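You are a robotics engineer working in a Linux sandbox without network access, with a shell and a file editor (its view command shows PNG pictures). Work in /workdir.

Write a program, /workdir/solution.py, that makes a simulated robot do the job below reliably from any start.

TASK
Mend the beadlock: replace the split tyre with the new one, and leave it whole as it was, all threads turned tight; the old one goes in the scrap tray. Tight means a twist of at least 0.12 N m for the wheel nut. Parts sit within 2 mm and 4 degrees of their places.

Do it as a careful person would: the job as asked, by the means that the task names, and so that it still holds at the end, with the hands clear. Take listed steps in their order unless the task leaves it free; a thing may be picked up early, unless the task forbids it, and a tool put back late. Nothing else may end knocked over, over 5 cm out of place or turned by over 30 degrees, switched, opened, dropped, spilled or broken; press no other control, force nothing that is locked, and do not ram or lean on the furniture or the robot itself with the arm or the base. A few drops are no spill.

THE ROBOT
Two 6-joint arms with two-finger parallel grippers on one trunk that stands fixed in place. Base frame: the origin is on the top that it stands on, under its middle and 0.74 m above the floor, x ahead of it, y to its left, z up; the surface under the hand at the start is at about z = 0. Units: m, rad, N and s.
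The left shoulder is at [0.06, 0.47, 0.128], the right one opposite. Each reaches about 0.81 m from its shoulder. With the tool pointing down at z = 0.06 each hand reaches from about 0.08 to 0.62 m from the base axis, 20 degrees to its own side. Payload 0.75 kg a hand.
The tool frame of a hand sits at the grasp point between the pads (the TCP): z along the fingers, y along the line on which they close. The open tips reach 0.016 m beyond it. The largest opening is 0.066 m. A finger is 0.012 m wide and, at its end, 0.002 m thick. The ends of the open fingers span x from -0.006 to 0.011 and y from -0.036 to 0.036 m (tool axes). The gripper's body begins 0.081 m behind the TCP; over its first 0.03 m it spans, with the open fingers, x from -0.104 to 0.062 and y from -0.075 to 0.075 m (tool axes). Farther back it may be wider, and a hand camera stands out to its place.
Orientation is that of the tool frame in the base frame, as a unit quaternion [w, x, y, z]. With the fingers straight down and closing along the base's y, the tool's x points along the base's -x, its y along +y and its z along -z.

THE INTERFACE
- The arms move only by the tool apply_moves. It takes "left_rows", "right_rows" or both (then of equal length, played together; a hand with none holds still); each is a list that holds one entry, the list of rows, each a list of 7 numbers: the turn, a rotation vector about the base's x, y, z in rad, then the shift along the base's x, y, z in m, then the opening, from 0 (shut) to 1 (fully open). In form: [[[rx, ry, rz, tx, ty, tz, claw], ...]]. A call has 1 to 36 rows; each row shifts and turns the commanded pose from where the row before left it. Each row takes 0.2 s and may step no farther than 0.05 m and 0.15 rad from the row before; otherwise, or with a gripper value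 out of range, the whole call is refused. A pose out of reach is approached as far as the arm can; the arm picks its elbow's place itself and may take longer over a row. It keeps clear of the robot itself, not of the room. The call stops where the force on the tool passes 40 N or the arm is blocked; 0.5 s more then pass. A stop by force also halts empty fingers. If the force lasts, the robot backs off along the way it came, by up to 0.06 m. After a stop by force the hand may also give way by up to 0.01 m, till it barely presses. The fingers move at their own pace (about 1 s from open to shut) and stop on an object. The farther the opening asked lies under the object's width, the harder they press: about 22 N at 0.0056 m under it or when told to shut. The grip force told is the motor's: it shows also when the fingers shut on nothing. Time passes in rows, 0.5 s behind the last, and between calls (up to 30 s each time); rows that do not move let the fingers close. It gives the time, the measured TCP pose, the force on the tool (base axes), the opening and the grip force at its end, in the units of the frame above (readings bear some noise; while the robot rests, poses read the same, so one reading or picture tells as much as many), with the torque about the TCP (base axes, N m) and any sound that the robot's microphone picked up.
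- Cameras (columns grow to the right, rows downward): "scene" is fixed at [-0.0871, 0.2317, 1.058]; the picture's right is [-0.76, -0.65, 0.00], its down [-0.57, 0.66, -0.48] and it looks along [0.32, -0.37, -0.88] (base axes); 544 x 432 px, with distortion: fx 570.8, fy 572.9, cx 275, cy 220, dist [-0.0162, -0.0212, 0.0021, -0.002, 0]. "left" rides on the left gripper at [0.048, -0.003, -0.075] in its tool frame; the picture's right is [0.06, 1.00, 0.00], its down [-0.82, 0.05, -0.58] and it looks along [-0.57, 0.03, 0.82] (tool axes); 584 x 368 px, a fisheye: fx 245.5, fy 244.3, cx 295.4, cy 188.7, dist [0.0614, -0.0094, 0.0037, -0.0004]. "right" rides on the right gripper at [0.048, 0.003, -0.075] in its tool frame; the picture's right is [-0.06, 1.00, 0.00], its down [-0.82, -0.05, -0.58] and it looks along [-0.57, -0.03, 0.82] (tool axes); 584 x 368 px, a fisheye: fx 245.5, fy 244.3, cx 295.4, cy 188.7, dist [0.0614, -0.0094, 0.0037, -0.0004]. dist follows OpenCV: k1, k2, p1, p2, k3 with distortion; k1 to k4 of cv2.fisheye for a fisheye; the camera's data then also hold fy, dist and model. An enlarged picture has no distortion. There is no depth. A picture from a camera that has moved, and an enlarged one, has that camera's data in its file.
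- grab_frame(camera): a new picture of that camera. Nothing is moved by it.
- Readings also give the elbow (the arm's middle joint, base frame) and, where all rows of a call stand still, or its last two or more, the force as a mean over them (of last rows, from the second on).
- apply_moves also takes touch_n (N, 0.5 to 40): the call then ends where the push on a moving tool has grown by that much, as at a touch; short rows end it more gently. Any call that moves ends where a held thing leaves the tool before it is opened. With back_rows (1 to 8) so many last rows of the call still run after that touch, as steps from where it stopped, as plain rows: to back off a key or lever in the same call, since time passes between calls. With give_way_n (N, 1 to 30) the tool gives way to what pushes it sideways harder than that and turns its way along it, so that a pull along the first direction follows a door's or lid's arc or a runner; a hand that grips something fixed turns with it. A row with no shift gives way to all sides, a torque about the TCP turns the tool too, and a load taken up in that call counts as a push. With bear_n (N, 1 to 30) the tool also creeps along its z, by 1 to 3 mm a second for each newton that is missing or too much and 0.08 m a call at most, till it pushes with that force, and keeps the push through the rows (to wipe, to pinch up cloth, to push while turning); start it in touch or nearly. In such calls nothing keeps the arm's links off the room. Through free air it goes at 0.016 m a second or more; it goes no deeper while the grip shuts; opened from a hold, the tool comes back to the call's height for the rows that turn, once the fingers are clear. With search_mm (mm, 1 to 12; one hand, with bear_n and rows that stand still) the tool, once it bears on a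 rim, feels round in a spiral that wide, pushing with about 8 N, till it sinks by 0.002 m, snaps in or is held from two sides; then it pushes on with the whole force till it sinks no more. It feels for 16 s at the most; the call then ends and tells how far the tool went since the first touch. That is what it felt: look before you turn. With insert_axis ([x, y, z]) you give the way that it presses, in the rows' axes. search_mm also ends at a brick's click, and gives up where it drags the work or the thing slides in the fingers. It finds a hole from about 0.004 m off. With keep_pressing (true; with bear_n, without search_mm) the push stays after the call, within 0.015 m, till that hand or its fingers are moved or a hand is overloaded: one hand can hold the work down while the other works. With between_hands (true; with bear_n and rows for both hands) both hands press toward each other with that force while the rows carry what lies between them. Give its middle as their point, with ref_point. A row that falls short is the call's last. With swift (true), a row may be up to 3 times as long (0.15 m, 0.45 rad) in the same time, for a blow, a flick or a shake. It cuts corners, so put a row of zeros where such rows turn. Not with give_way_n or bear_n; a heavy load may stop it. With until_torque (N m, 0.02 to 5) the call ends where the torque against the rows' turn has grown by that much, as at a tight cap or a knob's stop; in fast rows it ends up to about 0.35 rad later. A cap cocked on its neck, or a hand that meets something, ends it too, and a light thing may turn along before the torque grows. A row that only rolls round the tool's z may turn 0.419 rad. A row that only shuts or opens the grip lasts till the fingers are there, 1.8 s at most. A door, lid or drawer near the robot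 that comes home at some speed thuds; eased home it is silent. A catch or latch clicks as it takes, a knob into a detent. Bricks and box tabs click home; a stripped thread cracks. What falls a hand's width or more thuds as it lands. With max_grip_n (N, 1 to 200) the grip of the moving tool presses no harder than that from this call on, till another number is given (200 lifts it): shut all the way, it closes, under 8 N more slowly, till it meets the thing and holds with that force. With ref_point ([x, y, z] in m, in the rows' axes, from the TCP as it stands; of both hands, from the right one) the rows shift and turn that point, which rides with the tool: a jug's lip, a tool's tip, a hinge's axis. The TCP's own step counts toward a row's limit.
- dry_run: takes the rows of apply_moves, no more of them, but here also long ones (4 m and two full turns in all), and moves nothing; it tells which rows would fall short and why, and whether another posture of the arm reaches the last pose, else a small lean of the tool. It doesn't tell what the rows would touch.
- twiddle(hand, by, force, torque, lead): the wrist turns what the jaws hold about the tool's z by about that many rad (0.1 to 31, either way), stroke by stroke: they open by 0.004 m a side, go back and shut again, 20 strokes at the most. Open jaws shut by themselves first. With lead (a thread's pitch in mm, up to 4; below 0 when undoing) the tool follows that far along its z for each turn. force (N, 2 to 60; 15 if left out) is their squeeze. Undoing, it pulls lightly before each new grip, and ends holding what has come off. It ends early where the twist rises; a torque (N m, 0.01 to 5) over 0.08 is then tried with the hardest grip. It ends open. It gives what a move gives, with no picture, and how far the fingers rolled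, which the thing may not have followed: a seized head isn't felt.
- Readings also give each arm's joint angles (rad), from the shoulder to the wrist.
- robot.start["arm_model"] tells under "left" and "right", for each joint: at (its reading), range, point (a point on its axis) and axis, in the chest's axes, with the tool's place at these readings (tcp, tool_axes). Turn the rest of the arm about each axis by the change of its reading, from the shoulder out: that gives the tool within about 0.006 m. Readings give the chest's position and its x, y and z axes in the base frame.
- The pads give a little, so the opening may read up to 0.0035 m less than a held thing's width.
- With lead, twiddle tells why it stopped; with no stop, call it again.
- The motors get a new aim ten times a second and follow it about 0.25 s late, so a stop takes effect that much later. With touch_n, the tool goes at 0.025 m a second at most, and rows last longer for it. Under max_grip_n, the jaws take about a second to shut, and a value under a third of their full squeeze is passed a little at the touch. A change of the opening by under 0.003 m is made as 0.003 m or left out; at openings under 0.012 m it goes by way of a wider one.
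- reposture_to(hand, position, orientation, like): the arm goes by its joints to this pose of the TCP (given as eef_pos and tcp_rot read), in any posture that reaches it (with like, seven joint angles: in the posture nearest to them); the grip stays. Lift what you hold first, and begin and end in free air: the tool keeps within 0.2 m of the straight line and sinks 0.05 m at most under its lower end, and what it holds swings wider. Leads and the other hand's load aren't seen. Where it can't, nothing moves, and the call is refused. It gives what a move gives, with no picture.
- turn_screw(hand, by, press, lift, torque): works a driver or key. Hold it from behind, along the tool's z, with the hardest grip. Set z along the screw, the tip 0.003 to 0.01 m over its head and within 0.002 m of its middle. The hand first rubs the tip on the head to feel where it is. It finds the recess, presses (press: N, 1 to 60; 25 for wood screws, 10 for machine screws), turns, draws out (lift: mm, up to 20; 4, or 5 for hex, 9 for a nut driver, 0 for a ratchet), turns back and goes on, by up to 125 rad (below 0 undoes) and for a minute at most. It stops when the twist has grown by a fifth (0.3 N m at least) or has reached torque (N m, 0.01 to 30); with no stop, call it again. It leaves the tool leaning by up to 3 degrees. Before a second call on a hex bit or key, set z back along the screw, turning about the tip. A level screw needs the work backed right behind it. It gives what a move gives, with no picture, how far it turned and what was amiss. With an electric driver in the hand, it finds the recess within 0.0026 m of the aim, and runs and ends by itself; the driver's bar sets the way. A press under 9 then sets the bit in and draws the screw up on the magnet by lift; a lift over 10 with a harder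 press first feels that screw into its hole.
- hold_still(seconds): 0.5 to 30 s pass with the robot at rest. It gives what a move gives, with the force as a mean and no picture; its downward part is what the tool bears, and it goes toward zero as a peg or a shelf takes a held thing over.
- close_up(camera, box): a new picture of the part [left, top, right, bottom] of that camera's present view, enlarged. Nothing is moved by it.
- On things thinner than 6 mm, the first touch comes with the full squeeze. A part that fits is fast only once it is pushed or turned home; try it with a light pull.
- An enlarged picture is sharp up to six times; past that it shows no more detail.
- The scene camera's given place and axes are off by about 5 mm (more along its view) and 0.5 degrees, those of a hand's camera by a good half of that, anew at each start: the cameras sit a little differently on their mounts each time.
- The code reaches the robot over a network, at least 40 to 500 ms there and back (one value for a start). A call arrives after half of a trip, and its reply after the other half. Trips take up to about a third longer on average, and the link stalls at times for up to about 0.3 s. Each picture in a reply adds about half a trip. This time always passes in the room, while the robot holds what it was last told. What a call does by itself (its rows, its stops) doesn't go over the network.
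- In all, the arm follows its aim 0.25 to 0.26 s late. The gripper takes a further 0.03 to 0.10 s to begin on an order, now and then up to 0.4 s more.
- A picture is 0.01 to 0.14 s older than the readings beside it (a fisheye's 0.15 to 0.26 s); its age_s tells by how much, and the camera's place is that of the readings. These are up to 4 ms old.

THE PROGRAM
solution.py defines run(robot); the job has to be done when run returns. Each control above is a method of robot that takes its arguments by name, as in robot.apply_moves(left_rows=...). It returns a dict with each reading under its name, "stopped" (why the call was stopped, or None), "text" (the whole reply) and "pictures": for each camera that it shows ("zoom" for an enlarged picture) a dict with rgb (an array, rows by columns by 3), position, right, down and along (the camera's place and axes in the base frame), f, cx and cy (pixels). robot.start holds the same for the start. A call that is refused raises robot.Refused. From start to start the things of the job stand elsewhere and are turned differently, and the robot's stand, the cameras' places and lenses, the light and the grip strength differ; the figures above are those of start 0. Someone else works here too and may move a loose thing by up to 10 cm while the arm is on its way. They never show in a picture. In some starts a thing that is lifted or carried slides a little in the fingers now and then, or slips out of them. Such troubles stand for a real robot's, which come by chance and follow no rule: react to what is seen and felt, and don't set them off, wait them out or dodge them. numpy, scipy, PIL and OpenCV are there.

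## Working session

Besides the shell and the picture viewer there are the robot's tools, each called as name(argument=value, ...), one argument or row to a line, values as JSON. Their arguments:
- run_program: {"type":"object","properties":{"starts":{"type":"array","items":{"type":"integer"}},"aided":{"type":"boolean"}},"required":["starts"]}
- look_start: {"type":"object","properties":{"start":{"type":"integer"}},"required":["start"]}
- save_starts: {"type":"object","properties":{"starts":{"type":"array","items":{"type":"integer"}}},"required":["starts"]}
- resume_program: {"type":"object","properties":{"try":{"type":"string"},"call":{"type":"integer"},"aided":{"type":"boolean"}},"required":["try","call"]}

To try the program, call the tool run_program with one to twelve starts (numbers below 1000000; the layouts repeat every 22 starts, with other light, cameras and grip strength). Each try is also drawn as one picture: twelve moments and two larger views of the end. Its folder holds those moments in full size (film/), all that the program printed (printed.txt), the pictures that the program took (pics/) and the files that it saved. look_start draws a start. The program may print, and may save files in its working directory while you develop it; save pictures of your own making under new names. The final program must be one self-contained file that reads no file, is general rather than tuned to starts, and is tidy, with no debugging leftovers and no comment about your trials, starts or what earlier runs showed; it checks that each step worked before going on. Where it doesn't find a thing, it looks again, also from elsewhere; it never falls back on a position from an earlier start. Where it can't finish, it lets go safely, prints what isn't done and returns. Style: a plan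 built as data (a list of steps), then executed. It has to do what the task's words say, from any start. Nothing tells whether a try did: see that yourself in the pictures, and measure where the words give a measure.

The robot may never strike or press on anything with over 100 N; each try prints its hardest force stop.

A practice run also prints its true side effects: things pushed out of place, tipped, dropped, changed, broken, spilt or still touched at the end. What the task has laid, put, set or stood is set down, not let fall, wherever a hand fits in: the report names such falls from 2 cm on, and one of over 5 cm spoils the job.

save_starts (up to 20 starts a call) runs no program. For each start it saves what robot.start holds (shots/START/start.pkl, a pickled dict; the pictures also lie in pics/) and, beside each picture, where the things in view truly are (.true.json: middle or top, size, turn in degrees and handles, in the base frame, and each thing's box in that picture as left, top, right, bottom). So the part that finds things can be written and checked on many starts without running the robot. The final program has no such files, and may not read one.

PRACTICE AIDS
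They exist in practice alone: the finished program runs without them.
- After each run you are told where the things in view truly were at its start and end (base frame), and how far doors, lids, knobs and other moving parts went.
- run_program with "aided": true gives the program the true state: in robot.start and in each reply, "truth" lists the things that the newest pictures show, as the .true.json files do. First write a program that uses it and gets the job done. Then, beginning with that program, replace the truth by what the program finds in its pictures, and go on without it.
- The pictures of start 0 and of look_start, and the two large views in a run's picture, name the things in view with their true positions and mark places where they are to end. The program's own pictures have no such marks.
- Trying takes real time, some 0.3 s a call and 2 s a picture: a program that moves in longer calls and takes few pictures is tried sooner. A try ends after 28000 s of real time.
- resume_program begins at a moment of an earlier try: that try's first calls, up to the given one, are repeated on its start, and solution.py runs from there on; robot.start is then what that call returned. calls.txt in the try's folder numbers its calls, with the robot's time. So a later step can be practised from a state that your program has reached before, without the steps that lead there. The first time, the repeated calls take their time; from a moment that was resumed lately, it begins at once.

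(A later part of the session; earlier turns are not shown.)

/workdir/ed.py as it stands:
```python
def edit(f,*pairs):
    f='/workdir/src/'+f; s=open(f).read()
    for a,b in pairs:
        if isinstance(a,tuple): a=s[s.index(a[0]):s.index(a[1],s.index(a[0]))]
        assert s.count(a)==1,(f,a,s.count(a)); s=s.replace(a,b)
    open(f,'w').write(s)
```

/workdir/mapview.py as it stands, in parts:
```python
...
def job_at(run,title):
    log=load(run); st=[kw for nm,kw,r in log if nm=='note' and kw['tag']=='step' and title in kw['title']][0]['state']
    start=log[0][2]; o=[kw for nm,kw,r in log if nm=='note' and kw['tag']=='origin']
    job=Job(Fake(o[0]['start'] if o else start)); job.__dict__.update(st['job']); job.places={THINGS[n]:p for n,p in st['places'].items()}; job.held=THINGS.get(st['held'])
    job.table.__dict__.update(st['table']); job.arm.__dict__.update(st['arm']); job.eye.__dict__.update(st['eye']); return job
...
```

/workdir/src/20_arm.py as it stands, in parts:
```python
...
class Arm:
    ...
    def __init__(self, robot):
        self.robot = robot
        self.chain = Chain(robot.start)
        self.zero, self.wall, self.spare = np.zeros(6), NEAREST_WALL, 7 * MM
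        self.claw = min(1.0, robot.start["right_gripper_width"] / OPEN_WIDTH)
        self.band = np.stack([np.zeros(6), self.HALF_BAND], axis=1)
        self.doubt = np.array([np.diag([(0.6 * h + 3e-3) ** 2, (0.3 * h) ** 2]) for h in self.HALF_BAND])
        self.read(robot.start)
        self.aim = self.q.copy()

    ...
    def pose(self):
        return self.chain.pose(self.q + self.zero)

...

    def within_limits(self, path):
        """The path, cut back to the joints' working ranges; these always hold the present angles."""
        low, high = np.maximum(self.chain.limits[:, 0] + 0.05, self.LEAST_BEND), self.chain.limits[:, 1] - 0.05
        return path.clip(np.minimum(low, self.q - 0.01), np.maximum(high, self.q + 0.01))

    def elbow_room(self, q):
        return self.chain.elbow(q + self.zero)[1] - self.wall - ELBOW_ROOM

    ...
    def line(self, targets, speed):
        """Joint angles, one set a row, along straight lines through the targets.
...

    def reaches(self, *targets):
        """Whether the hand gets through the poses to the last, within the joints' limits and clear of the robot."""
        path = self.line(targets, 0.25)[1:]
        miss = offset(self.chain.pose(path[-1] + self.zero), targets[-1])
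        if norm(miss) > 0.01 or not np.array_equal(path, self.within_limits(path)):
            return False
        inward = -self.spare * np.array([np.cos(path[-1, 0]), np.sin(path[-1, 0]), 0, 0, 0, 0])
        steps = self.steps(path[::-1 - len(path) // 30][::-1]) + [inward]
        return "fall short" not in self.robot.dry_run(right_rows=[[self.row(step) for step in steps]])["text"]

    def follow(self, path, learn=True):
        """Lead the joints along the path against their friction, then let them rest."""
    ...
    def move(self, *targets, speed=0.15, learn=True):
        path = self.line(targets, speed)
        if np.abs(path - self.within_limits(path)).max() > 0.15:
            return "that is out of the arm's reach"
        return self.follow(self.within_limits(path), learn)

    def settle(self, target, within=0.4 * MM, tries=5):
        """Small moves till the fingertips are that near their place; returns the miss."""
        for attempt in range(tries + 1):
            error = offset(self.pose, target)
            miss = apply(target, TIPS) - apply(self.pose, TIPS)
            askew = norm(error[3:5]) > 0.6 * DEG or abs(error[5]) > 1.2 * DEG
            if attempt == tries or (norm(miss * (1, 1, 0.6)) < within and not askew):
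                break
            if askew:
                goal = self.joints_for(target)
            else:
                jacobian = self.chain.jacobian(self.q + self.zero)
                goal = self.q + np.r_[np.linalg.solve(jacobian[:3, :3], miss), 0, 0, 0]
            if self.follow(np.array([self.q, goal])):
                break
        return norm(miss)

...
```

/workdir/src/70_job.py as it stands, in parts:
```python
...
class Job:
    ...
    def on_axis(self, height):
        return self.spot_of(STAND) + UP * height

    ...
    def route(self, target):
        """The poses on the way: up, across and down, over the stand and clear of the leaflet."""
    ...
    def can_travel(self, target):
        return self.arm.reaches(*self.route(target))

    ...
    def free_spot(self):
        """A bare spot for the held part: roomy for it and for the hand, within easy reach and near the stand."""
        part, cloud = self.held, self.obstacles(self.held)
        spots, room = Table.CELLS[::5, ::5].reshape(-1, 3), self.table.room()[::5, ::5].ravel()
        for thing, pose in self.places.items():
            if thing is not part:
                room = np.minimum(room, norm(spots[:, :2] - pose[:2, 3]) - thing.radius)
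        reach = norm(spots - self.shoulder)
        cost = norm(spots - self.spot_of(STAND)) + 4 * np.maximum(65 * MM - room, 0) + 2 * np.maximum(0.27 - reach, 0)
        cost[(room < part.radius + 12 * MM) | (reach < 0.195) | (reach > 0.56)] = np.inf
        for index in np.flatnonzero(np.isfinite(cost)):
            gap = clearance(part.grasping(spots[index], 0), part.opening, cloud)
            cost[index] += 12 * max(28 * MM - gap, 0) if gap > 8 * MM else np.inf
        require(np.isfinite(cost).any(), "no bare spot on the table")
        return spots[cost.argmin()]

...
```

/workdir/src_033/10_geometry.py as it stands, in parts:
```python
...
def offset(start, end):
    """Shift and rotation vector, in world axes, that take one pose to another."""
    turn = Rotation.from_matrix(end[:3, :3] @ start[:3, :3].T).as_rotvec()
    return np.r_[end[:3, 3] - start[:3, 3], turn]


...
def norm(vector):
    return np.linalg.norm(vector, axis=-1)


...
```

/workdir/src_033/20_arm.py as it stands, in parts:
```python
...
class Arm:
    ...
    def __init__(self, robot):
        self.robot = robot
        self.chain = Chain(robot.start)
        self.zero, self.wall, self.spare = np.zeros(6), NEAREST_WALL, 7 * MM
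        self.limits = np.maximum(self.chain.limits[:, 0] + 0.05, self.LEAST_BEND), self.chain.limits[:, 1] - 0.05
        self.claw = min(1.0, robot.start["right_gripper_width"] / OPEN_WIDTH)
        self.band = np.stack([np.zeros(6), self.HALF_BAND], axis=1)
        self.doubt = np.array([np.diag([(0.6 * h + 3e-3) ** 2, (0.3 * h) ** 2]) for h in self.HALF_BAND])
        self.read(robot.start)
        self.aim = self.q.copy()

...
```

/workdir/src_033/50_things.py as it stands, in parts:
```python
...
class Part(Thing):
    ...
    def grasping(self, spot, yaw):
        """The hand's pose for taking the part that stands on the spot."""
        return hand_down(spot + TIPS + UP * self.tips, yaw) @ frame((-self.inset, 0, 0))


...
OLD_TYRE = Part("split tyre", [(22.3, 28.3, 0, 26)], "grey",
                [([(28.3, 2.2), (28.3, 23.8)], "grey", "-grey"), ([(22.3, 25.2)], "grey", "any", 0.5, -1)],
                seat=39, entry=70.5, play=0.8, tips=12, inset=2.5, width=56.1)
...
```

```bash
cd /workdir; grep -v "^       turn" runs/039_start104/out.txt | sed -n '/put the split tyre in the scrap tray call/,/turn the nut tight/p' | cut -c1-190 | head -90; grep -B6 -A4 "no room at the stand" runs/039_start106/out.txt | cut -c1-190
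```

```text
== put the split tyre in the scrap tray call 178 t 356
  204 split tyre n 0 0.00 at [264.4 -308.9 -0.1] d[6.4 -0.9 -0.1] tilt 0.1 hand [-4.5 -1.7 75.2] w66.0 | true [347. -200. 39.] y-90.0 t0
  242 split tyre n 9 0.16 at [341.7 -198.8 1.] d[4.7 -1.8 1.] tilt 0.7 hand [-6.6 -5.5 134.5] w66.0 | fix 0.83 rel [-3.5 -0.9 1.] | true [347. -200. 39.] y-90.0 t0
  266 split tyre n 0 0.00 at [376.7 -239.4 0.] d[0. 0. 0.] tilt 0.0 hand [0.6 -0.7 142.5] w66.0 | true [347. -200. 39.] y-90.0 t0
put the split tyre in the scrap tray: the split tyre isn't to be seen
  313 split tyre n 12 0.12 at [259.3 -297.3 -0.4] d[4.9 1.1 -0.4] tilt 0.1 hand [-5. 8.1 73.2] w66.0 | true [347. -200. 39.] y-90.0 t0
  345 split tyre n 0 0.00 at [267.8 -310.5 -0.1] d[3.8 -0.5 -0.1] tilt 0.0 hand [-5.7 -6.2 74.7] w66.0 | true [347. -200. 39.] y-90.0 t0
  377 split tyre n 12 0.20 at [341.6 -198.7 1.6] d[5.6 -1.7 1.6] tilt 0.3 hand [-4.5 -3.3 146.] w66.0 | fix 0.84 rel [-3.6 -0.8 1.6] | true [347. -200. 39.] y-90.0 t0
  400 split tyre n 0 0.00 at [377.4 -241.7 0.] d[0. 0. 0.] tilt 0.0 hand [3.1 -5. 145.1] w66.0 | true [347. -200. 39.] y-90.0 t0
  437 split tyre n 41 0.87 at [345.3 -197.9 39.] d[0.1 0. -0.] tilt 0.1 hand [-2.5 -5.3 99.] w66.0 | fix 0.87 rel [0.1 0. 39.] | true [347. -200. 39.] y-90.0 t0
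  442 split tyre n 31 0.86 at [345.3 -198.1 39.3] d[-0. -0.2 0.3] tilt 0.1 hand [1. 2.9 24.2] w66.0 | fix 0.92 rel [0.1 -0.2 39.3] | true [347. -200. 39.] y-90.0 t0
  446 split tyre n 30 0.86 at [345.4 -198. 39.2] d[0.1 0.1 -0.1] tilt 0.1 hand [2.9 -1.1 26.7] w66.0 | fix 0.93 rel [0.2 -0.1 39.2] | true [347. -200. 39.] y-90.0 t0
  448 split tyre n 33 0.92 at [345.4 -198. 39.1] d[-0. 0.1 -0.1] tilt 0.2 hand [2. -0. 27.6] w66.0 | fix 0.91 rel [0.2 -0. 39.1] | true [347. -200. 39.] y-90.0 t0
  451 split tyre n 77 0.72 at [344.8 -198.9 118.2] d[0.2 -0.2 -0.2] tilt 0.4 hand [2.1 -0.2 28.2] w55.8 | fix 0.91 rel [-0.4 -1. 118.2] | true [347. -200. 119.] y-90.0 t1
  453 scrap tray n 87 0.88 at [234.9 -105.2 0.8] d[-1.1 2.8 0.8] tilt 0.0 hand [-0.1 0.8 144.5] w55.8 | true [237. -107. 0.] y-91.0 t0
  456 split tyre n 79 0.80 at [233.8 -102.7 75.5] d[0.2 0. 0.] tilt 0.8 hand [1.9 -0.2 28.2] w55.8 | true [236. -104. 77.] y-90.0 t0
  464 split tyre n 85 0.78 at [235.2 -104.1 2.6] d[0.4 1.1 -1.4] tilt 1.0 hand [0.3 1.4 71.5] w66.0 | true [237. -106. 4.] y-90.0 t0
== put on the new tyre call 464 t 882
  468 new tyre n143 1.00 at [350.8 -320.8 0.6] d[-3.2 1.2 0.6] tilt 0.0 hand [5.3 3.2 77.9] w66.0 | true [352. -323. 0.] y139.0 t0
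  473 new tyre n143 1.00 at [351.1 -321. 0.7] d[0.3 -0.3 0.] tilt 0.1 hand [0.1 1.4 27.8] w66.0 | true [352. -323. 0.] y139.0 t0
  477 new tyre n143 1.00 at [350.3 -321. 0.7] d[-0.7 0. 0.] tilt 0.2 hand [1.9 -0.4 28.7] w66.0 | true [352. -323. 0.] y139.0 t0
  480 new tyre n142 0.99 at [348.7 -322.5 47.] d[1.2 -0. 0.2] tilt 0.5 hand [1.8 -0.1 28.9] w56.1 | true [350. -325. 46.] y139.0 t0
  483 new tyre n143 1.00 at [343.4 -198.2 109.3] d[0. -0. -0.] tilt 0.6 hand [1.8 -0.1 28.9] w56.1 | fix 0.90 rel [-1.8 -0.3 109.3] | true [345. -200. 109.] y138.0 t1
  488 new tyre n141 0.99 at [345.3 -197.8 72.7] d[-0. 0. -0.] tilt 0.6 hand [1.8 -0.1 28.9] w56.1 | fix 0.90 rel [0.2 0.1 72.7] | true [347. -200. 72.] y138.0 t1
  490 new tyre n141 0.99 at [345.9 -196.9 68.6] d[-0. -0. 0.] tilt 0.7 hand [1.8 -0.1 28.9] w56.1 | fix 0.91 rel [0.7 1. 68.6] | true [348. -199. 68.] y138.0 t1
  492 new tyre n141 0.99 at [345.1 -198.7 66.2] d[-0.2 0. -0.] tilt 0.2 hand [2. -0.1 28.9] w56.1 | fix 0.90 rel [-0.1 -0.8 66.2] | true [347. -201. 66.] y138.0 t0
  499 new tyre n115 1.00 at [345.3 -197.3 39.6] d[0.1 0.6 0.6] tilt 0.1 hand [-0.5 -0.5 105.4] w66.0 | fix 0.89 rel [0.1 0.6 39.6] | true [347. -199. 39.] y138.0 t0
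== put on the bead ring call 499 t 931
  503 bead ring n141 0.99 at [331.4 20.1 -0.4] d[0.3 -0.1 0.4] tilt 0.2 hand [2.1 6. 66.] w66.0 | true [334. 18. 0.] y-89.0 t0
  505 bead ring n134 0.94 at [331.4 19.6 -0.2] d[0. -0.4 0.2] tilt 0.2 hand [3.4 -0.8 17.3] w66.0 | true [334. 18. 0.] y-89.0 t0
  508 bead ring n126 0.98 at [331.5 19. 53.1] d[-0.3 0.3 0.4] tilt 0.6 hand [3.9 -0.2 17.1] w50.4 | true [334. 17. 53.] y-89.0 t1
put on the bead ring: the hand has no room at the stand
  510 bead ring n125 0.98 at [328.7 14.2 127.9] d[-0. -0. -0.] tilt 1.2 hand [3.9 -0.2 17.1] w50.4 | true [331. 12. 128.] y-89.0 t1
  513 bead ring n125 0.98 at [351.9 -190.6 114.5] d[0.2 0. -0.] tilt 0.9 hand [3.8 -0.2 17.1] w50.4 | fix 0.93 rel [6.7 7.3 114.5] | true [354. -192. 115.] y-29.0 t1
  518 bead ring n 85 0.69 at [341.7 -199.1 70.9] d[-1.7 0. -2.] tilt 1.4 hand [5.5 -0.1 19.2] w50.4 | fix 0.92 rel [-3.5 -1.2 70.9] | true [344. -201. 70.] y-24.0 t1
  522 bead ring n103 0.79 at [348.3 -195.2 75.6] d[0. -0. -0.] tilt 0.6 hand [5.4 -0.1 19.2] w50.4 | fix 0.92 rel [3.1 2.7 75.6] | true [350. -197. 75.] y-24.0 t1
  526 bead ring n 86 0.68 at [344.4 -198.5 72.5] d[0. 0. -0.1] tilt 0.5 hand [5.4 -0.1 19.3] w50.4 | fix 0.94 rel [-0.8 -0.5 72.5] | true [346. -200. 72.] y-24.0 t0
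  528 bead ring n 81 0.95 at [345.3 -197.7 65.6] d[-0. -0. 0.1] tilt 0.6 hand [5.5 -0.1 19.2] w50.4 | fix 0.94 rel [0.1 0.2 65.6] | true [347. -200. 65.] y-24.0 t0
  535 bead ring n 98 1.00 at [345.3 -197.5 65.6] d[0.1 0.4 0.6] tilt 0.4 hand [-0.5 -1.6 80.4] w66.0 | fix 0.88 rel [0.1 0.4 65.6] | true [347. -200. 65.] y-24.0 t0
== put on the face call 535 t 980
  539 wheel face n126 0.96 at [260.1 -308.8 0.1] d[0.2 -0. 0.] tilt 0.1 hand [1.6 0. 77.4] w36.0 | true [261. -311. 0.] y-89.0 t0
  544 wheel face n 98 0.94 at [259.9 -309.1 0.4] d[-0.3 -0.3 0.3] tilt 0.0 hand [2.7 -0.8 21.3] w36.0 | true [261. -311. 0.] y-89.0 t0
  547 wheel face n 81 0.94 at [260.4 -308.9 54.3] d[0.3 -0.1 0.] tilt 0.1 hand [2.7 -0.1 21.3] w18.6 | true [262. -310. 54.] y-89.0 t0
  550 wheel face n 77 0.82 at [345.6 -198.5 109.6] d[-0.1 -0. 0.1] tilt 0.5 hand [2.8 -0.1 21.2] w18.6 | fix 0.91 rel [0.4 -0.6 109.6] | true [348. -201. 109.] y-86.0 t0
  555 wheel face n 80 0.90 at [345.7 -197.7 98.6] d[-0. -0. 0.] tilt 0.8 hand [2.8 -0.1 21.2] w18.6 | fix 0.93 rel [0.5 0.2 98.6] | true [348. -200. 98.] y-86.0 t1
  557 wheel face n 85 0.94 at [345. -198.4 92.4] d[0. 0. -0.] tilt 0.5 hand [2.8 -0.1 21.2] w18.6 | fix 0.90 rel [-0.2 -0.5 92.4] | true [347. -200. 92.] y-86.0 t0
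  564 wheel face n107 0.99 at [345.5 -197.6 73.6] d[0.3 0.3 0.6] tilt 0.1 hand [-1.1 0.7 71.7] w36.6 | fix 0.89 rel [0.3 0.3 73.6] | true [347. -200. 73.] y-86.0 t0
== put on the nut call 564 t 1018
  568 wheel nut n 67 0.93 at [180.6 -237.2 0.7] d[0.2 0.6 0.2] tilt 0.5 hand [-0.5 -3.4 78.8] w44.4 | true [182. -239. 1.] y-75.0 t0
  568 nut's bore n 24 1.00 at [180.6 -237.2 0.8] d[-0. 0. -1.9] tilt 0.5 hand [-0.4 -3.3 78.7] w44.4
  573 wheel nut n 0 0.00 at [180.6 -237.2 0.7] d[0. 0. 0.] tilt 0.5 hand [0.1 0.9 17.] w44.4 | true [109. -187. 1.] y-75.0 t0
put on the nut: the wheel nut isn't between the fingers
  579 wheel nut n 0 0.00 at [180.6 -237.2 0.7] d[0. 0. 0.] tilt 0.0 hand [0.1 0.9 74.5] w44.4 | true [109. -187. 1.] y-75.0 t0
  603 wheel nut n 66 0.92 at [106.6 -186.3 0.2] d[-0.5 -0.4 1.7] tilt 0.5 hand [0.5 -3.1 77.1] w44.4 | true [109. -187. 1.] y-75.0 t0
  603 nut's bore n 24 1.00 at [106.6 -186.3 0.3] d[-0. 0. -1.9] tilt 0.5 hand [0.5 -3.1 77.] w44.4
  608 wheel nut n 63 0.87 at [106.4 -186.6 0.4] d[-0.2 -0.2 0.3] tilt 0.7 hand [1. 0. 17.2] w44.4 | true [109. -187. 1.] y-75.0 t0
  611 wheel nut n 50 0.89 at [105. -187.5 57.8] d[0.1 -0.1 0.1] tilt 1.1 hand [0.8 -0.1 17.2] w26.7 | true [107. -188. 58.] y-76.0 t0
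  614 wheel nut n 51 0.91 at [349.5 -202. 110.3] d[0.1 -0. -0.3] tilt 1.3 hand [0.7 -0.1 17.5] w26.4 | fix 0.88 rel [4.3 -4.1 110.3] | true [351. -204. 110.] y-77.0 t1
  619 wheel nut n 55 0.97 at [344.2 -198.9 99.5] d[-0.1 -0.1 0.1] tilt 1.3 hand [0.8 -0.2 17.4] w26.4 | fix 0.88 rel [-1. -1. 99.5] | true [346. -201. 99.] y-77.0 t1
  623 wheel nut n 51 0.92 at [344.6 -197.7 101.9] d[0.1 0. -0.1] tilt 0.7 hand [0.7 -0.1 17.5] w26.4 | fix 0.88 rel [-0.6 0.2 101.9] | true [347. -200. 102.] y-77.0 t0
  625 wheel nut n 55 0.97 at [345. -198. 95.1] d[-0.1 -0. 0.] tilt 1.0 hand [0.8 -0.2 17.5] w26.4 | fix 0.89 rel [-0.2 -0.1 95.1] | true [347. -200. 95.] y-78.0 t0
  632 wheel nut n 68 0.95 at [345.2 -198. 94.8] d[-0. -0. 0.1] tilt 0.2 hand [-0.6 -0.5 50.1] w43.5 | fix 0.88 rel [-0. -0. 94.8] | true [347. -200. 95.] y-78.0 t0
== turn the nut tight call 632 t 1118
== put on the bead ring call 232 t 502
  236 bead ring n140 0.99 at [199.7 70.9 -1.3] d[-0.1 0.2 0.3] tilt 0.2 hand [2.8 4.6 67.5] w65.9 | true [203. 67. 0.] y-89.0 t0
  241 bead ring n138 0.97 at [200.3 71.3 -1.] d[0.6 0.4 0.3] tilt 0.3 hand [2.9 0. 16.3] w65.9 | true [203. 67. 0.] y-89.0 t0
  245 bead ring n138 0.97 at [200.2 71.1 -1.2] d[-0.1 -0.2 -0.2] tilt 0.3 hand [4.1 -0.1 16.6] w65.9 | true [203. 67. 0.] y-89.0 t0
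  249 bead ring n138 0.97 at [200.1 71. -1.2] d[-0.1 -0.1 -0.] tilt 0.3 hand [4.6 0.1 16.5] w65.9 | true [203. 67. 0.] y-89.0 t0
  252 bead ring n128 1.00 at [200.1 69.5 49.1] d[-0.2 -0.1 0.5] tilt 0.9 hand [4.2 -0.2 16.5] w50.7 | true [203. 65. 50.] y-90.0 t1
put on the bead ring: the hand has no room at the stand
  254 bead ring n119 0.93 at [199.5 63.5 128.5] d[-0. 0. 0.] tilt 1.5 hand [4.2 -0.2 16.5] w50.7 | true [203. 59. 130.] y-89.0 t2
  257 bead ring n128 1.00 at [201.6 -237.3 116.3] d[0.2 -0. -0.1] tilt 0.6 hand [4. -0.2 16.6] w50.7 | fix 0.93 rel [3.6 7.6 116.3] | true [201. -242. 116.] y-60.0 t1
  262 bead ring n101 0.80 at [196.7 -246.5 75.9] d[-0. -0. 0.1] tilt 0.6 hand [4. -0.2 16.5] w50.7 | fix 0.95 rel [-1.3 -1.5 75.9] | true [196. -252. 76.] y-60.0 t0
  266 bead ring n 96 0.79 at [198.1 -246.1 71.6] d[-0. 0. 0.] tilt 1.0 hand [4. -0.2 16.4] w50.7 | fix 0.95 rel [0.1 -1.2 71.6] | true [197. -251. 71.] y-59.0 t1
```

```bash
cd /workdir; cat > q.py <<'E'
from mapview import *
job=job_at('039_start104','split tyre in'); arm=job.arm
class R:
    def dry_run(s,**k): return {'text':''}
arm.robot=R(); print(arm.q, arm.pose[:3,3])
t=OLD_TYRE.grasping(job.on_axis(0.039),0); r=job.route(t); path=arm.line(r,0.25); print([p[:3,3] for p in r]); print(path.min(0),path.max(0), job.can_travel(t))
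E
python3 q.py
```

```text
[ 1.0654  0.8182  0.8178 -0.0187  1.5075  1.0692] [0.3308 0.0179 0.0716]
[array([0.3308, 0.0179, 0.145 ]), array([ 0.3477, -0.1979,  0.145 ]), array([ 0.3477, -0.1979,  0.067 ])]
[ 0.7576  0.1512  0.4844 -0.0187  1.0816  0.7575] [ 1.0654  0.8643  1.8145 -0.0153  1.7947  1.0692] False
```

```bash
cd /workdir; python3 - <<'E'
from ed import edit
edit('20_arm.py',
(("    def within_limits(self","    def elbow_room("),""),
("""        self.claw = min(1.0,""","""        self.limits = np.maximum(self.chain.limits[:, 0] + 0.05, self.LEAST_BEND), self.chain.limits[:, 1] - 0.05
        self.claw = min(1.0,"""),
(("    def reaches(self","        inward ="),'''    def plan(self, targets, speed):
        """The line through the targets, cut back to the joints' working ranges; None if it runs far beyond them."""
        path = self.line(targets, speed)
        inside = np.vstack([self.q, path[1:].clip(*self.limits)])
        return inside if np.abs(path - inside).max() < 0.25 else None

    def reaches(self, *targets):
        """Whether the hand gets through the poses to the last, clear of the robot itself."""
        path = self.plan(targets, 0.25)
        if path is None or norm(offset(self.chain.pose(path[-1] + self.zero), targets[-1])) > 0.01:
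            return False
'''),
(("        path = self.line(targets, speed)\n        if np.abs(path - self.within","    def settle("),'''        path = self.plan(targets, speed)
        return "that is out of the arm's reach" if path is None else self.follow(path, learn)

'''))
edit('70_job.py',("+ 2 * np.maximum(0.27 - reach, 0)","+ 2 * np.abs(reach - reach.clip(0.27, 0.52))"))
E
sed -n '/    def plan/,/    def follow/p;/    def move/,/def settle/p' src/20_arm.py; cat >> q.py <<'E'
arm.limits=np.maximum(arm.chain.limits[:, 0] + 0.05, arm.LEAST_BEND), arm.chain.limits[:, 1] - 0.05
print(job.can_travel(t))
E
python3 q.py
```

```text
    def plan(self, targets, speed):
        """The line through the targets, cut back to the joints' working ranges; None if it runs far beyond them."""
        path = self.line(targets, speed)
        inside = np.vstack([self.q, path[1:].clip(*self.limits)])
        return inside if np.abs(path - inside).max() < 0.25 else None

    def reaches(self, *targets):
        """Whether the hand gets through the poses to the last, clear of the robot itself."""
        path = self.plan(targets, 0.25)
        if path is None or norm(offset(self.chain.pose(path[-1] + self.zero), targets[-1])) > 0.01:
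            return False
        inward = -self.spare * np.array([np.cos(path[-1, 0]), np.sin(path[-1, 0]), 0, 0, 0, 0])
        steps = self.steps(path[::-1 - len(path) // 30][::-1]) + [inward]
        return "fall short" not in self.robot.dry_run(right_rows=[[self.row(step) for step in steps]])["text"]

    def follow(self, path, learn=True):
    def move(self, *targets, speed=0.15, learn=True):
        path = self.plan(targets, speed)
        return "that is out of the arm's reach" if path is None else self.follow(path, learn)

    def settle(self, target, within=0.4 * MM, tries=5):
[ 1.0654  0.8182  0.8178 -0.0187  1.5075  1.0692] [0.3308 0.0179 0.0716]
[array([0.3308, 0.0179, 0.145 ]), array([ 0.3477, -0.1979,  0.145 ]), array([ 0.3477, -0.1979,  0.067 ])]
[ 0.7576  0.1512  0.4844 -0.0187  1.0816  0.7575] [ 1.0654  0.8643  1.8145 -0.0153  1.7947  1.0692] True
True
```

```bash
cd /workdir && ls && cat build.sh && wc -l src/*.py
```

```text
__pycache__
an1.py
an2.py
an3.py
an4.py
ba0.py
ba1.py
ba2.py
build.sh
core.py
dev_fall.py
dev_log.py
dev_resume.py
devview.py
dims.py
dims2.py
ed.py
exp.py
exp_b.py
exp_c.py
exp_d.py
exp_e.py
exp_f.py
exp_g.py
exp_h.py
exp_head.py
exp_i.py
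exp_j.py
exp_k.py
fing.py
lay.py
lib0.py
mapview.py
mont.py
notes.py
pics
q.py
refit.py
runs
shots
show.py
solution.py
src
src_027
src_033
src_old
start0
t1.py
t2.py
t3.py
tmp
#!/bin/bash
# dev build: all sources + optional extras + recorder
cat src/[0-8]*.py > solution.py; echo >> solution.py; cat "$@" dev_log.py >> solution.py; python3 -m py_compile solution.py && echo built
  134 src/10_geometry.py
  203 src/20_arm.py
   42 src/25_hand.py
   74 src/30_camera.py
  114 src/40_edges.py
  157 src/50_things.py
   85 src/55_table.py
   75 src/58_fallen.py
   81 src/60_eye.py
  593 src/70_job.py
 1558 total
```

```bash
cd /workdir && cat src/10_geometry.py src/20_arm.py src/25_hand.py
```

```text
from functools import partial
from itertools import chain, product
from operator import itemgetter

import cv2
import numpy as np
from scipy.ndimage import minimum_filter1d
from scipy.optimize import least_squares
from scipy.spatial.transform import Rotation

MM = 0.001
DEG = np.pi / 180
UP = np.array([0.0, 0.0, 1.0])


# ---------------------------------------------------------------- geometry

def frame(position=(0, 0, 0), turn=(0, 0, 0)):
    """A 4x4 pose from a position and a rotation vector or matrix."""
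    pose = np.eye(4)
    turn = np.asarray(turn, float)
    pose[:3, :3] = turn if turn.ndim == 2 else cv2.Rodrigues(turn)[0]
    pose[:3, 3] = position
    return pose


def inverse(pose):
    return frame(-pose[:3, :3].T @ pose[:3, 3], pose[:3, :3].T)


def apply(pose, points):
    return np.asarray(points, float) @ pose[:3, :3].T + pose[:3, 3]


def shifted(pose, shift):
    return frame(pose[:3, 3] + shift, pose[:3, :3])


def offset(start, end):
    """Shift and rotation vector, in world axes, that take one pose to another."""
    turn = Rotation.from_matrix(end[:3, :3] @ start[:3, :3].T).as_rotvec()
    return np.r_[end[:3, 3] - start[:3, 3], turn]


def moved(pose, step):
    """The inverse of offset: the pose after that shift and turn."""
    return frame(pose[:3, 3] + step[:3], frame(turn=step[3:])[:3, :3] @ pose[:3, :3])


def hand_down(position, yaw, pitch=0.0):
    """Tool pose with the fingers straight down, or pitched about their closing line, which at yaw 0 is y."""
    return frame(position, (0, 0, yaw)) @ frame(turn=(0, np.pi + pitch, 0))


def yaw_of(tool):
    return np.arctan2(-tool[0, 1], tool[1, 1])


def turn_of(pose):
    return np.arctan2(pose[1, 0], pose[0, 0])


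def lean(pose):
    """Angle between the pose's z axis and the vertical, either way up."""
    return np.arccos(min(1.0, abs(pose[2, 2])))


def tilt(pose):
    """Angle between the pose's z axis and straight up."""
    return np.arccos(np.clip(pose[2, 2], -1, 1))


def wrap(angle, period=2 * np.pi):
    return (angle + period / 2) % period - period / 2


def norm(vector):
    return np.linalg.norm(vector, axis=-1)


def unit(vector):
    return vector / (norm(vector) + 1e-12)


def ramp(value, zero, one):
    return np.clip((value - zero) / (one - zero), 0, 1)


class Chain:
    """The right arm's kinematics, over its six real joints."""
    JOINTS = [0, 1, 3, 4, 5, 6]

    def __init__(self, start):
        model = start["arm_model"]["right"]
        chest = np.array(start["chest position"])
        self.home = np.array(model["at"])[self.JOINTS]
        self.limits = np.array(model["range"])[self.JOINTS]
        self.points = np.array(model["point"])[self.JOINTS] + chest
        self.axes = np.array(model["axis"])[self.JOINTS]
        self.axes /= norm(self.axes)[:, None]
        tool_axes = Rotation.from_matrix(np.array(model["tool_axes"]).T).as_matrix()
        self.tool = frame(np.array(model["tcp"]) + chest, tool_axes)

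    def forward(self, q):
        """Tool pose, Jacobian, and the elbow's place."""
        pose, axes, points = np.eye(4), [], []
        for axis, point, angle in zip(self.axes, self.points, q - self.home):
            axes.append(pose[:3, :3] @ axis)
            points.append(apply(pose, point))
            turn = cv2.Rodrigues(axis * angle)[0]
            pose = pose @ frame(point - turn @ point, turn)
        pose = pose @ self.tool
        axes = np.array(axes)
        return pose, np.vstack([np.cross(axes, pose[:3, 3] - np.array(points)).T, axes.T]), points[2]

    def pose(self, q):
        return self.forward(q)[0]

    def jacobian(self, q):
        return self.forward(q)[1]

    def elbow(self, q):
        return self.forward(q)[2]

    def solve(self, target, q):
        """Joint angles near q that reach the target."""
        for _ in range(40):
            pose, jacobian, _ = self.forward(q)
            error = offset(pose, target)
            if np.abs(error).max() < 1e-6:
                break
            step = np.linalg.solve(jacobian.T @ jacobian + 1e-6 * np.eye(6), jacobian.T @ error)
            q = q + step * min(1.0, 0.3 / np.abs(step).max())
        return q


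# ---------------------------------------------------------------- the arm

OPEN_WIDTH = 66 * MM
TIPS, PADS = np.array([0, 0, 16 * MM]), np.array([3, 0, 9]) * MM
NEAREST_WALL, ELBOW_ROOM = -0.57, 0.08


def opening_for(width):
    return min(OPEN_WIDTH, width + 17.5 * MM)


class Arm:
    """Moves the right hand to true poses.

    Each joint rests anywhere within a friction band round its aim. The band's middle and half
    width are learned while moving; a joint is aimed at the band's edge while it has to move and
    at the middle to rest. `zero` holds the joints' errors as found with the hand camera, `wall`
    the y of the wall on the right, which the elbow has to keep off, and `spare` how much nearer
    to the shoulder than a pose the aims for it may lie.
    """
    HALF_BAND = np.array([2.5, 15, 10, 4, 5, 3]) * 1e-3
    SCATTER = np.array([1.0, 1.5, 1.5, 2, 2.5, 3]) * 1e-3
    LEAST_BEND = np.array([-np.inf, -np.inf, 0.5, -np.inf, 0.3, -np.inf])

    def __init__(self, robot):
        self.robot = robot
        self.chain = Chain(robot.start)
        self.zero, self.wall, self.spare = np.zeros(6), NEAREST_WALL, 7 * MM
        self.limits = np.maximum(self.chain.limits[:, 0] + 0.05, self.LEAST_BEND), self.chain.limits[:, 1] - 0.05
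        self.claw = min(1.0, robot.start["right_gripper_width"] / OPEN_WIDTH)
        self.band = np.stack([np.zeros(6), self.HALF_BAND], axis=1)
        self.doubt = np.array([np.diag([(0.6 * h + 3e-3) ** 2, (0.3 * h) ** 2]) for h in self.HALF_BAND])
        self.read(robot.start)
        self.aim = self.q.copy()

    def read(self, reply):
        """Take in a reply; the tool's pose refines the coarser joint readings."""
        self.reply = reply
        self.width = reply["right_gripper_width"]
        w, x, y, z = reply["right_tcp_rot"]
        told = frame(reply["right_eef_pos"], Rotation.from_quat([x, y, z, w]).as_matrix())
        q = np.array(reply["right_joint angles"])[Chain.JOINTS]
        pose, jacobian, _ = self.chain.forward(q)
        weight = np.array([12, 12, 12, 1, 1, 1.0])
        self.q = q + np.linalg.lstsq(np.vstack([jacobian * weight[:, None], np.eye(6)]),
                                     np.r_[offset(pose, told) * weight, np.zeros(6)], rcond=None)[0]

    @property
    def pose(self):
        return self.chain.pose(self.q + self.zero)

    def joints_for(self, target, near=None):
        return self.chain.solve(target, (self.q if near is None else near) + self.zero) - self.zero

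    def elbow_room(self, q):
        return self.chain.elbow(q + self.zero)[1] - self.wall - ELBOW_ROOM

    def joints_off_wall(self, target, near):
        """Joints for the target; where the elbow would swing back to the wall, the hand leans instead."""
        q = self.joints_for(target, near)
        for angle in np.arange(1, 30) * DEG:
            if self.elbow_room(q) > 0:
                break
            q = self.joints_for(moved(target, angle * np.array([0, 0, 0, -np.sin(q[0]), np.cos(q[0]), 0])), q)
        return q

    def lost_aim(self):
        """The robot has set its aim anew: take the joints to rest in their bands' middles."""
        self.aim = self.q + self.band[:, 0]
        self.doubt[:, 0, 0] += (0.6 * self.HALF_BAND + 2e-3) ** 2

    def row(self, step):
        return [float(v) for v in np.r_[step[3:], step[:3], self.claw]]

    def steps(self, aims):
        poses = [self.chain.pose(aim) for aim in (self.aim, *aims)]
        return list(map(offset, poses, poses[1:]))

    def play(self, aims):
        """Send joint aims as rows; returns why the robot stopped, if it did."""
        rows = []
        for step in self.steps(aims):
            parts = int(max(norm(step[:3]) / 0.049, norm(step[3:]) / 0.148)) + 1
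            rows += [self.row(step / parts)] * parts
        for first in range(0, len(rows), 36):
            self.read(self.robot.apply_moves(right_rows=[rows[first:first + 36]]))
            fell_short = "out of reach" in self.reply["text"]
            self.spare += 3 * MM * fell_short
            if fell_short or self.reply["stopped"]:
                self.lost_aim()
                return self.reply["stopped"] or "the arm fell short"
        self.aim = aims[-1].copy()
        return None

    def line(self, targets, speed):
        """Joint angles, one set a row, along straight lines through the targets.

        The last joint goes the way round that stays within its range.
        """
        path = [self.q]
        for target in targets:
            q = path[-1]
            pose = self.chain.pose(q + self.zero)
            turn = pose[:3, :3].T @ target[:3, :3]
            roll = np.arctan2(turn[1, 0] - turn[0, 1], turn[0, 0] + turn[1, 1])
            step = offset(pose, target @ frame(turn=(0, 0, -roll)))
            ends = q[5], np.clip(wrap(self.joints_for(moved(pose, step), q)[5] + roll), -3.0, 3.0)
            count = int(max(norm(step[:3]) / (0.2 * speed), norm(step[3:]) / 0.12, np.ptp(ends) / 0.13)) + 1
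            for share in np.linspace(0, 1, count + 1)[1:]:
                q = self.joints_off_wall(moved(pose, step * share), q)
                path.append(np.r_[q[:5], np.interp(share, (0, 1), ends)])

    def plan(self, targets, speed):
        """The line through the targets, cut back to the joints' working ranges; None if it runs far beyond them."""
        path = self.line(targets, speed)
        inside = np.vstack([self.q, path[1:].clip(*self.limits)])
        return inside if np.abs(path - inside).max() < 0.25 else None

    def reaches(self, *targets):
        """Whether the hand gets through the poses to the last, clear of the robot itself."""
        path = self.plan(targets, 0.25)
        if path is None or norm(offset(self.chain.pose(path[-1] + self.zero), targets[-1])) > 0.01:
            return False
        inward = -self.spare * np.array([np.cos(path[-1, 0]), np.sin(path[-1, 0]), 0, 0, 0, 0])
        steps = self.steps(path[::-1 - len(path) // 30][::-1]) + [inward]
        return "fall short" not in self.robot.dry_run(right_rows=[[self.row(step) for step in steps]])["text"]

    def follow(self, path, learn=True):
        """Lead the joints along the path against their friction, then let them rest."""
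        middle, half = self.band.T
        steps = np.diff(path, axis=0)
        ahead = path[np.minimum(np.arange(len(steps)) + 4, len(steps))] - path[:-1]
        sense = np.zeros_like(steps)
        for k in range(len(steps)):
            before = sense[k - 1] if k else np.zeros(6)
            travel = ahead[k] if k else np.where(np.abs(ahead[0]) > 4e-4, ahead[0], 0)
            sense[k] = np.where(np.abs(travel) > 4e-4, np.sign(travel), before)
        aims = [path[0] + middle + 0.8 * half * sense[0]]
        aims += list(path[1:] + middle + half * sense)
        aims += [aims[-1]] * 2 + [path[-1] + middle]
        stopped = self.play(aims)
        if learn and not stopped:
            self.learn(path, sense[-1])
        return stopped

    def learn(self, path, sense):
        """A Kalman step on each joint's band from how far it fell short."""
        travel = np.abs(np.diff(path, axis=0)).sum(axis=0).max()
        for j in np.flatnonzero(sense):
            self.doubt[j] += np.diag([1.0, 0.3]) * ((0.02 * travel) ** 2 + 0.5e-3 ** 2)
            edge = np.array([1.0, sense[j]])
            short = path[-1, j] - self.q[j]
            if short * sense[j] > 0 and abs(self.q[j] - path[0, j]) < 0.3 * abs(path[-1, j] - path[0, j]):
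                short += sense[j] * (0.08 * self.band[j, 1] + 0.5e-3)
            gain = self.doubt[j] @ edge / (edge @ self.doubt[j] @ edge + self.SCATTER[j] ** 2)
            self.band[j] += gain * short
            self.band[j, 1] = np.clip(self.band[j, 1], 0.3 * self.HALF_BAND[j], 2.2 * self.HALF_BAND[j])
            self.doubt[j] -= np.outer(gain, edge @ self.doubt[j])

    def move(self, *targets, speed=0.15, learn=True):
        path = self.plan(targets, speed)
        return "that is out of the arm's reach" if path is None else self.follow(path, learn)

    def settle(self, target, within=0.4 * MM, tries=5):
        """Small moves till the fingertips are that near their place; returns the miss."""
        for attempt in range(tries + 1):
            error = offset(self.pose, target)
            miss = apply(target, TIPS) - apply(self.pose, TIPS)
            askew = norm(error[3:5]) > 0.6 * DEG or abs(error[5]) > 1.2 * DEG
            if attempt == tries or (norm(miss * (1, 1, 0.6)) < within and not askew):
                break
            if askew:
                goal = self.joints_for(target)
            else:
                jacobian = self.chain.jacobian(self.q + self.zero)
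                goal = self.q + np.r_[np.linalg.solve(jacobian[:3, :3], miss), 0, 0, 0]
            if self.follow(np.array([self.q, goal])):
                break
        return norm(miss)

    def wriggle(self, target):
        """A short move, kept up while the last joint turns to and fro, so that a part on a rim slides in."""
        twist = 0.14 * np.array([0, 0, 0, 1, 2, 1, 0, -1, -2, -1, 0])
        path = self.q + np.outer(np.minimum(np.arange(len(twist)) / 2, 1), self.joints_for(target) - self.q)
        path[:, 5] += twist
        return self.follow(path, learn=False)

    def roll(self, turn, rise=0.0):
        """Turn the last joint, clockwise from above, while the other joints only give a slight rise."""
        step = np.linalg.solve(self.chain.jacobian(self.q), np.r_[UP * rise, 0, 0, 0])
        step[5] = turn
        return self.play(self.aim + np.outer(np.linspace(0, 1, int(abs(turn) / 0.145) + 2)[1:], step))

    def grip(self, width):
        self.claw = float(width / OPEN_WIDTH)
        self.play([self.aim])
        return self.width

    def release(self):
        self.grip(opening_for(self.width))


# ---------------------------------------------------------------- the hand's shape

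def half_spaces(rows):
    """Rows (a, b, c, d) that mean a x + b y + c z <= d, in mm, scaled to distances in m."""
    rows = np.array(rows, float)
    return rows / norm(rows[:, :3])[:, None] * (1, 1, 1, MM)


def box(low, high):
    return half_spaces(np.c_[np.r_[-np.eye(3), np.eye(3)], np.r_[np.negative(low), high]])


def finger(side, width, closing_to=None):
    """One finger as a wedge in the tool's frame, with the room that it sweeps as it closes."""
    inner, outer = np.array([width if closing_to is None else closing_to, width]) / 2 / MM
    return half_spaces([(0, -side, 0, -inner), (0, side, 0.49, outer + 10.4), (1, 0, 0.19, 11.7),
                        (-1, 0, 0.37, 6.9), (0, 0, 1, 16), (0, 0, -1, 81)])


BODY, CAMERA = box((-104, -75, -300), (64, 75, -81)), box((25, -25, -300), (72, 25, -63))
# The corners that come nearest to the table when the hand leans; those of body and camera with a margin.
HAND_CORNERS = MM * np.array([(x, side * y, z) for side in (1, -1)
                              for x, y, z in ((-1.5, 35, 16), (9, 35, 16), (-110, 80, -75), (70, 80, -75), (78, 30, -57))])


def behind(planes, points, eye, margin):
    """Which points a convex body hides from the eye."""
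    here = planes[:, 3] + margin - points @ planes[:, :3].T
    there = planes[:, 3] + margin - planes[:, :3] @ eye
    share = here / (here - there + 1e-12)
    enter = np.where(here < 0, np.where(there > 0, share, 2), 0).max(axis=1)
    leave = np.where((there < 0) & (here >= 0), share, 1).min(axis=1)
    return enter < leave


def clearance(tool, width, obstacles, closing_to=0.0):
    """How far the fingers and the gripper's body stay from a cloud of points."""
    points = apply(inverse(tool), obstacles)
    shapes = finger(1, width, closing_to), finger(-1, width, closing_to), BODY, CAMERA
    return min((points @ planes[:, :3].T - planes[:, 3]).max(axis=1).min(initial=1.0) for planes in shapes)
```

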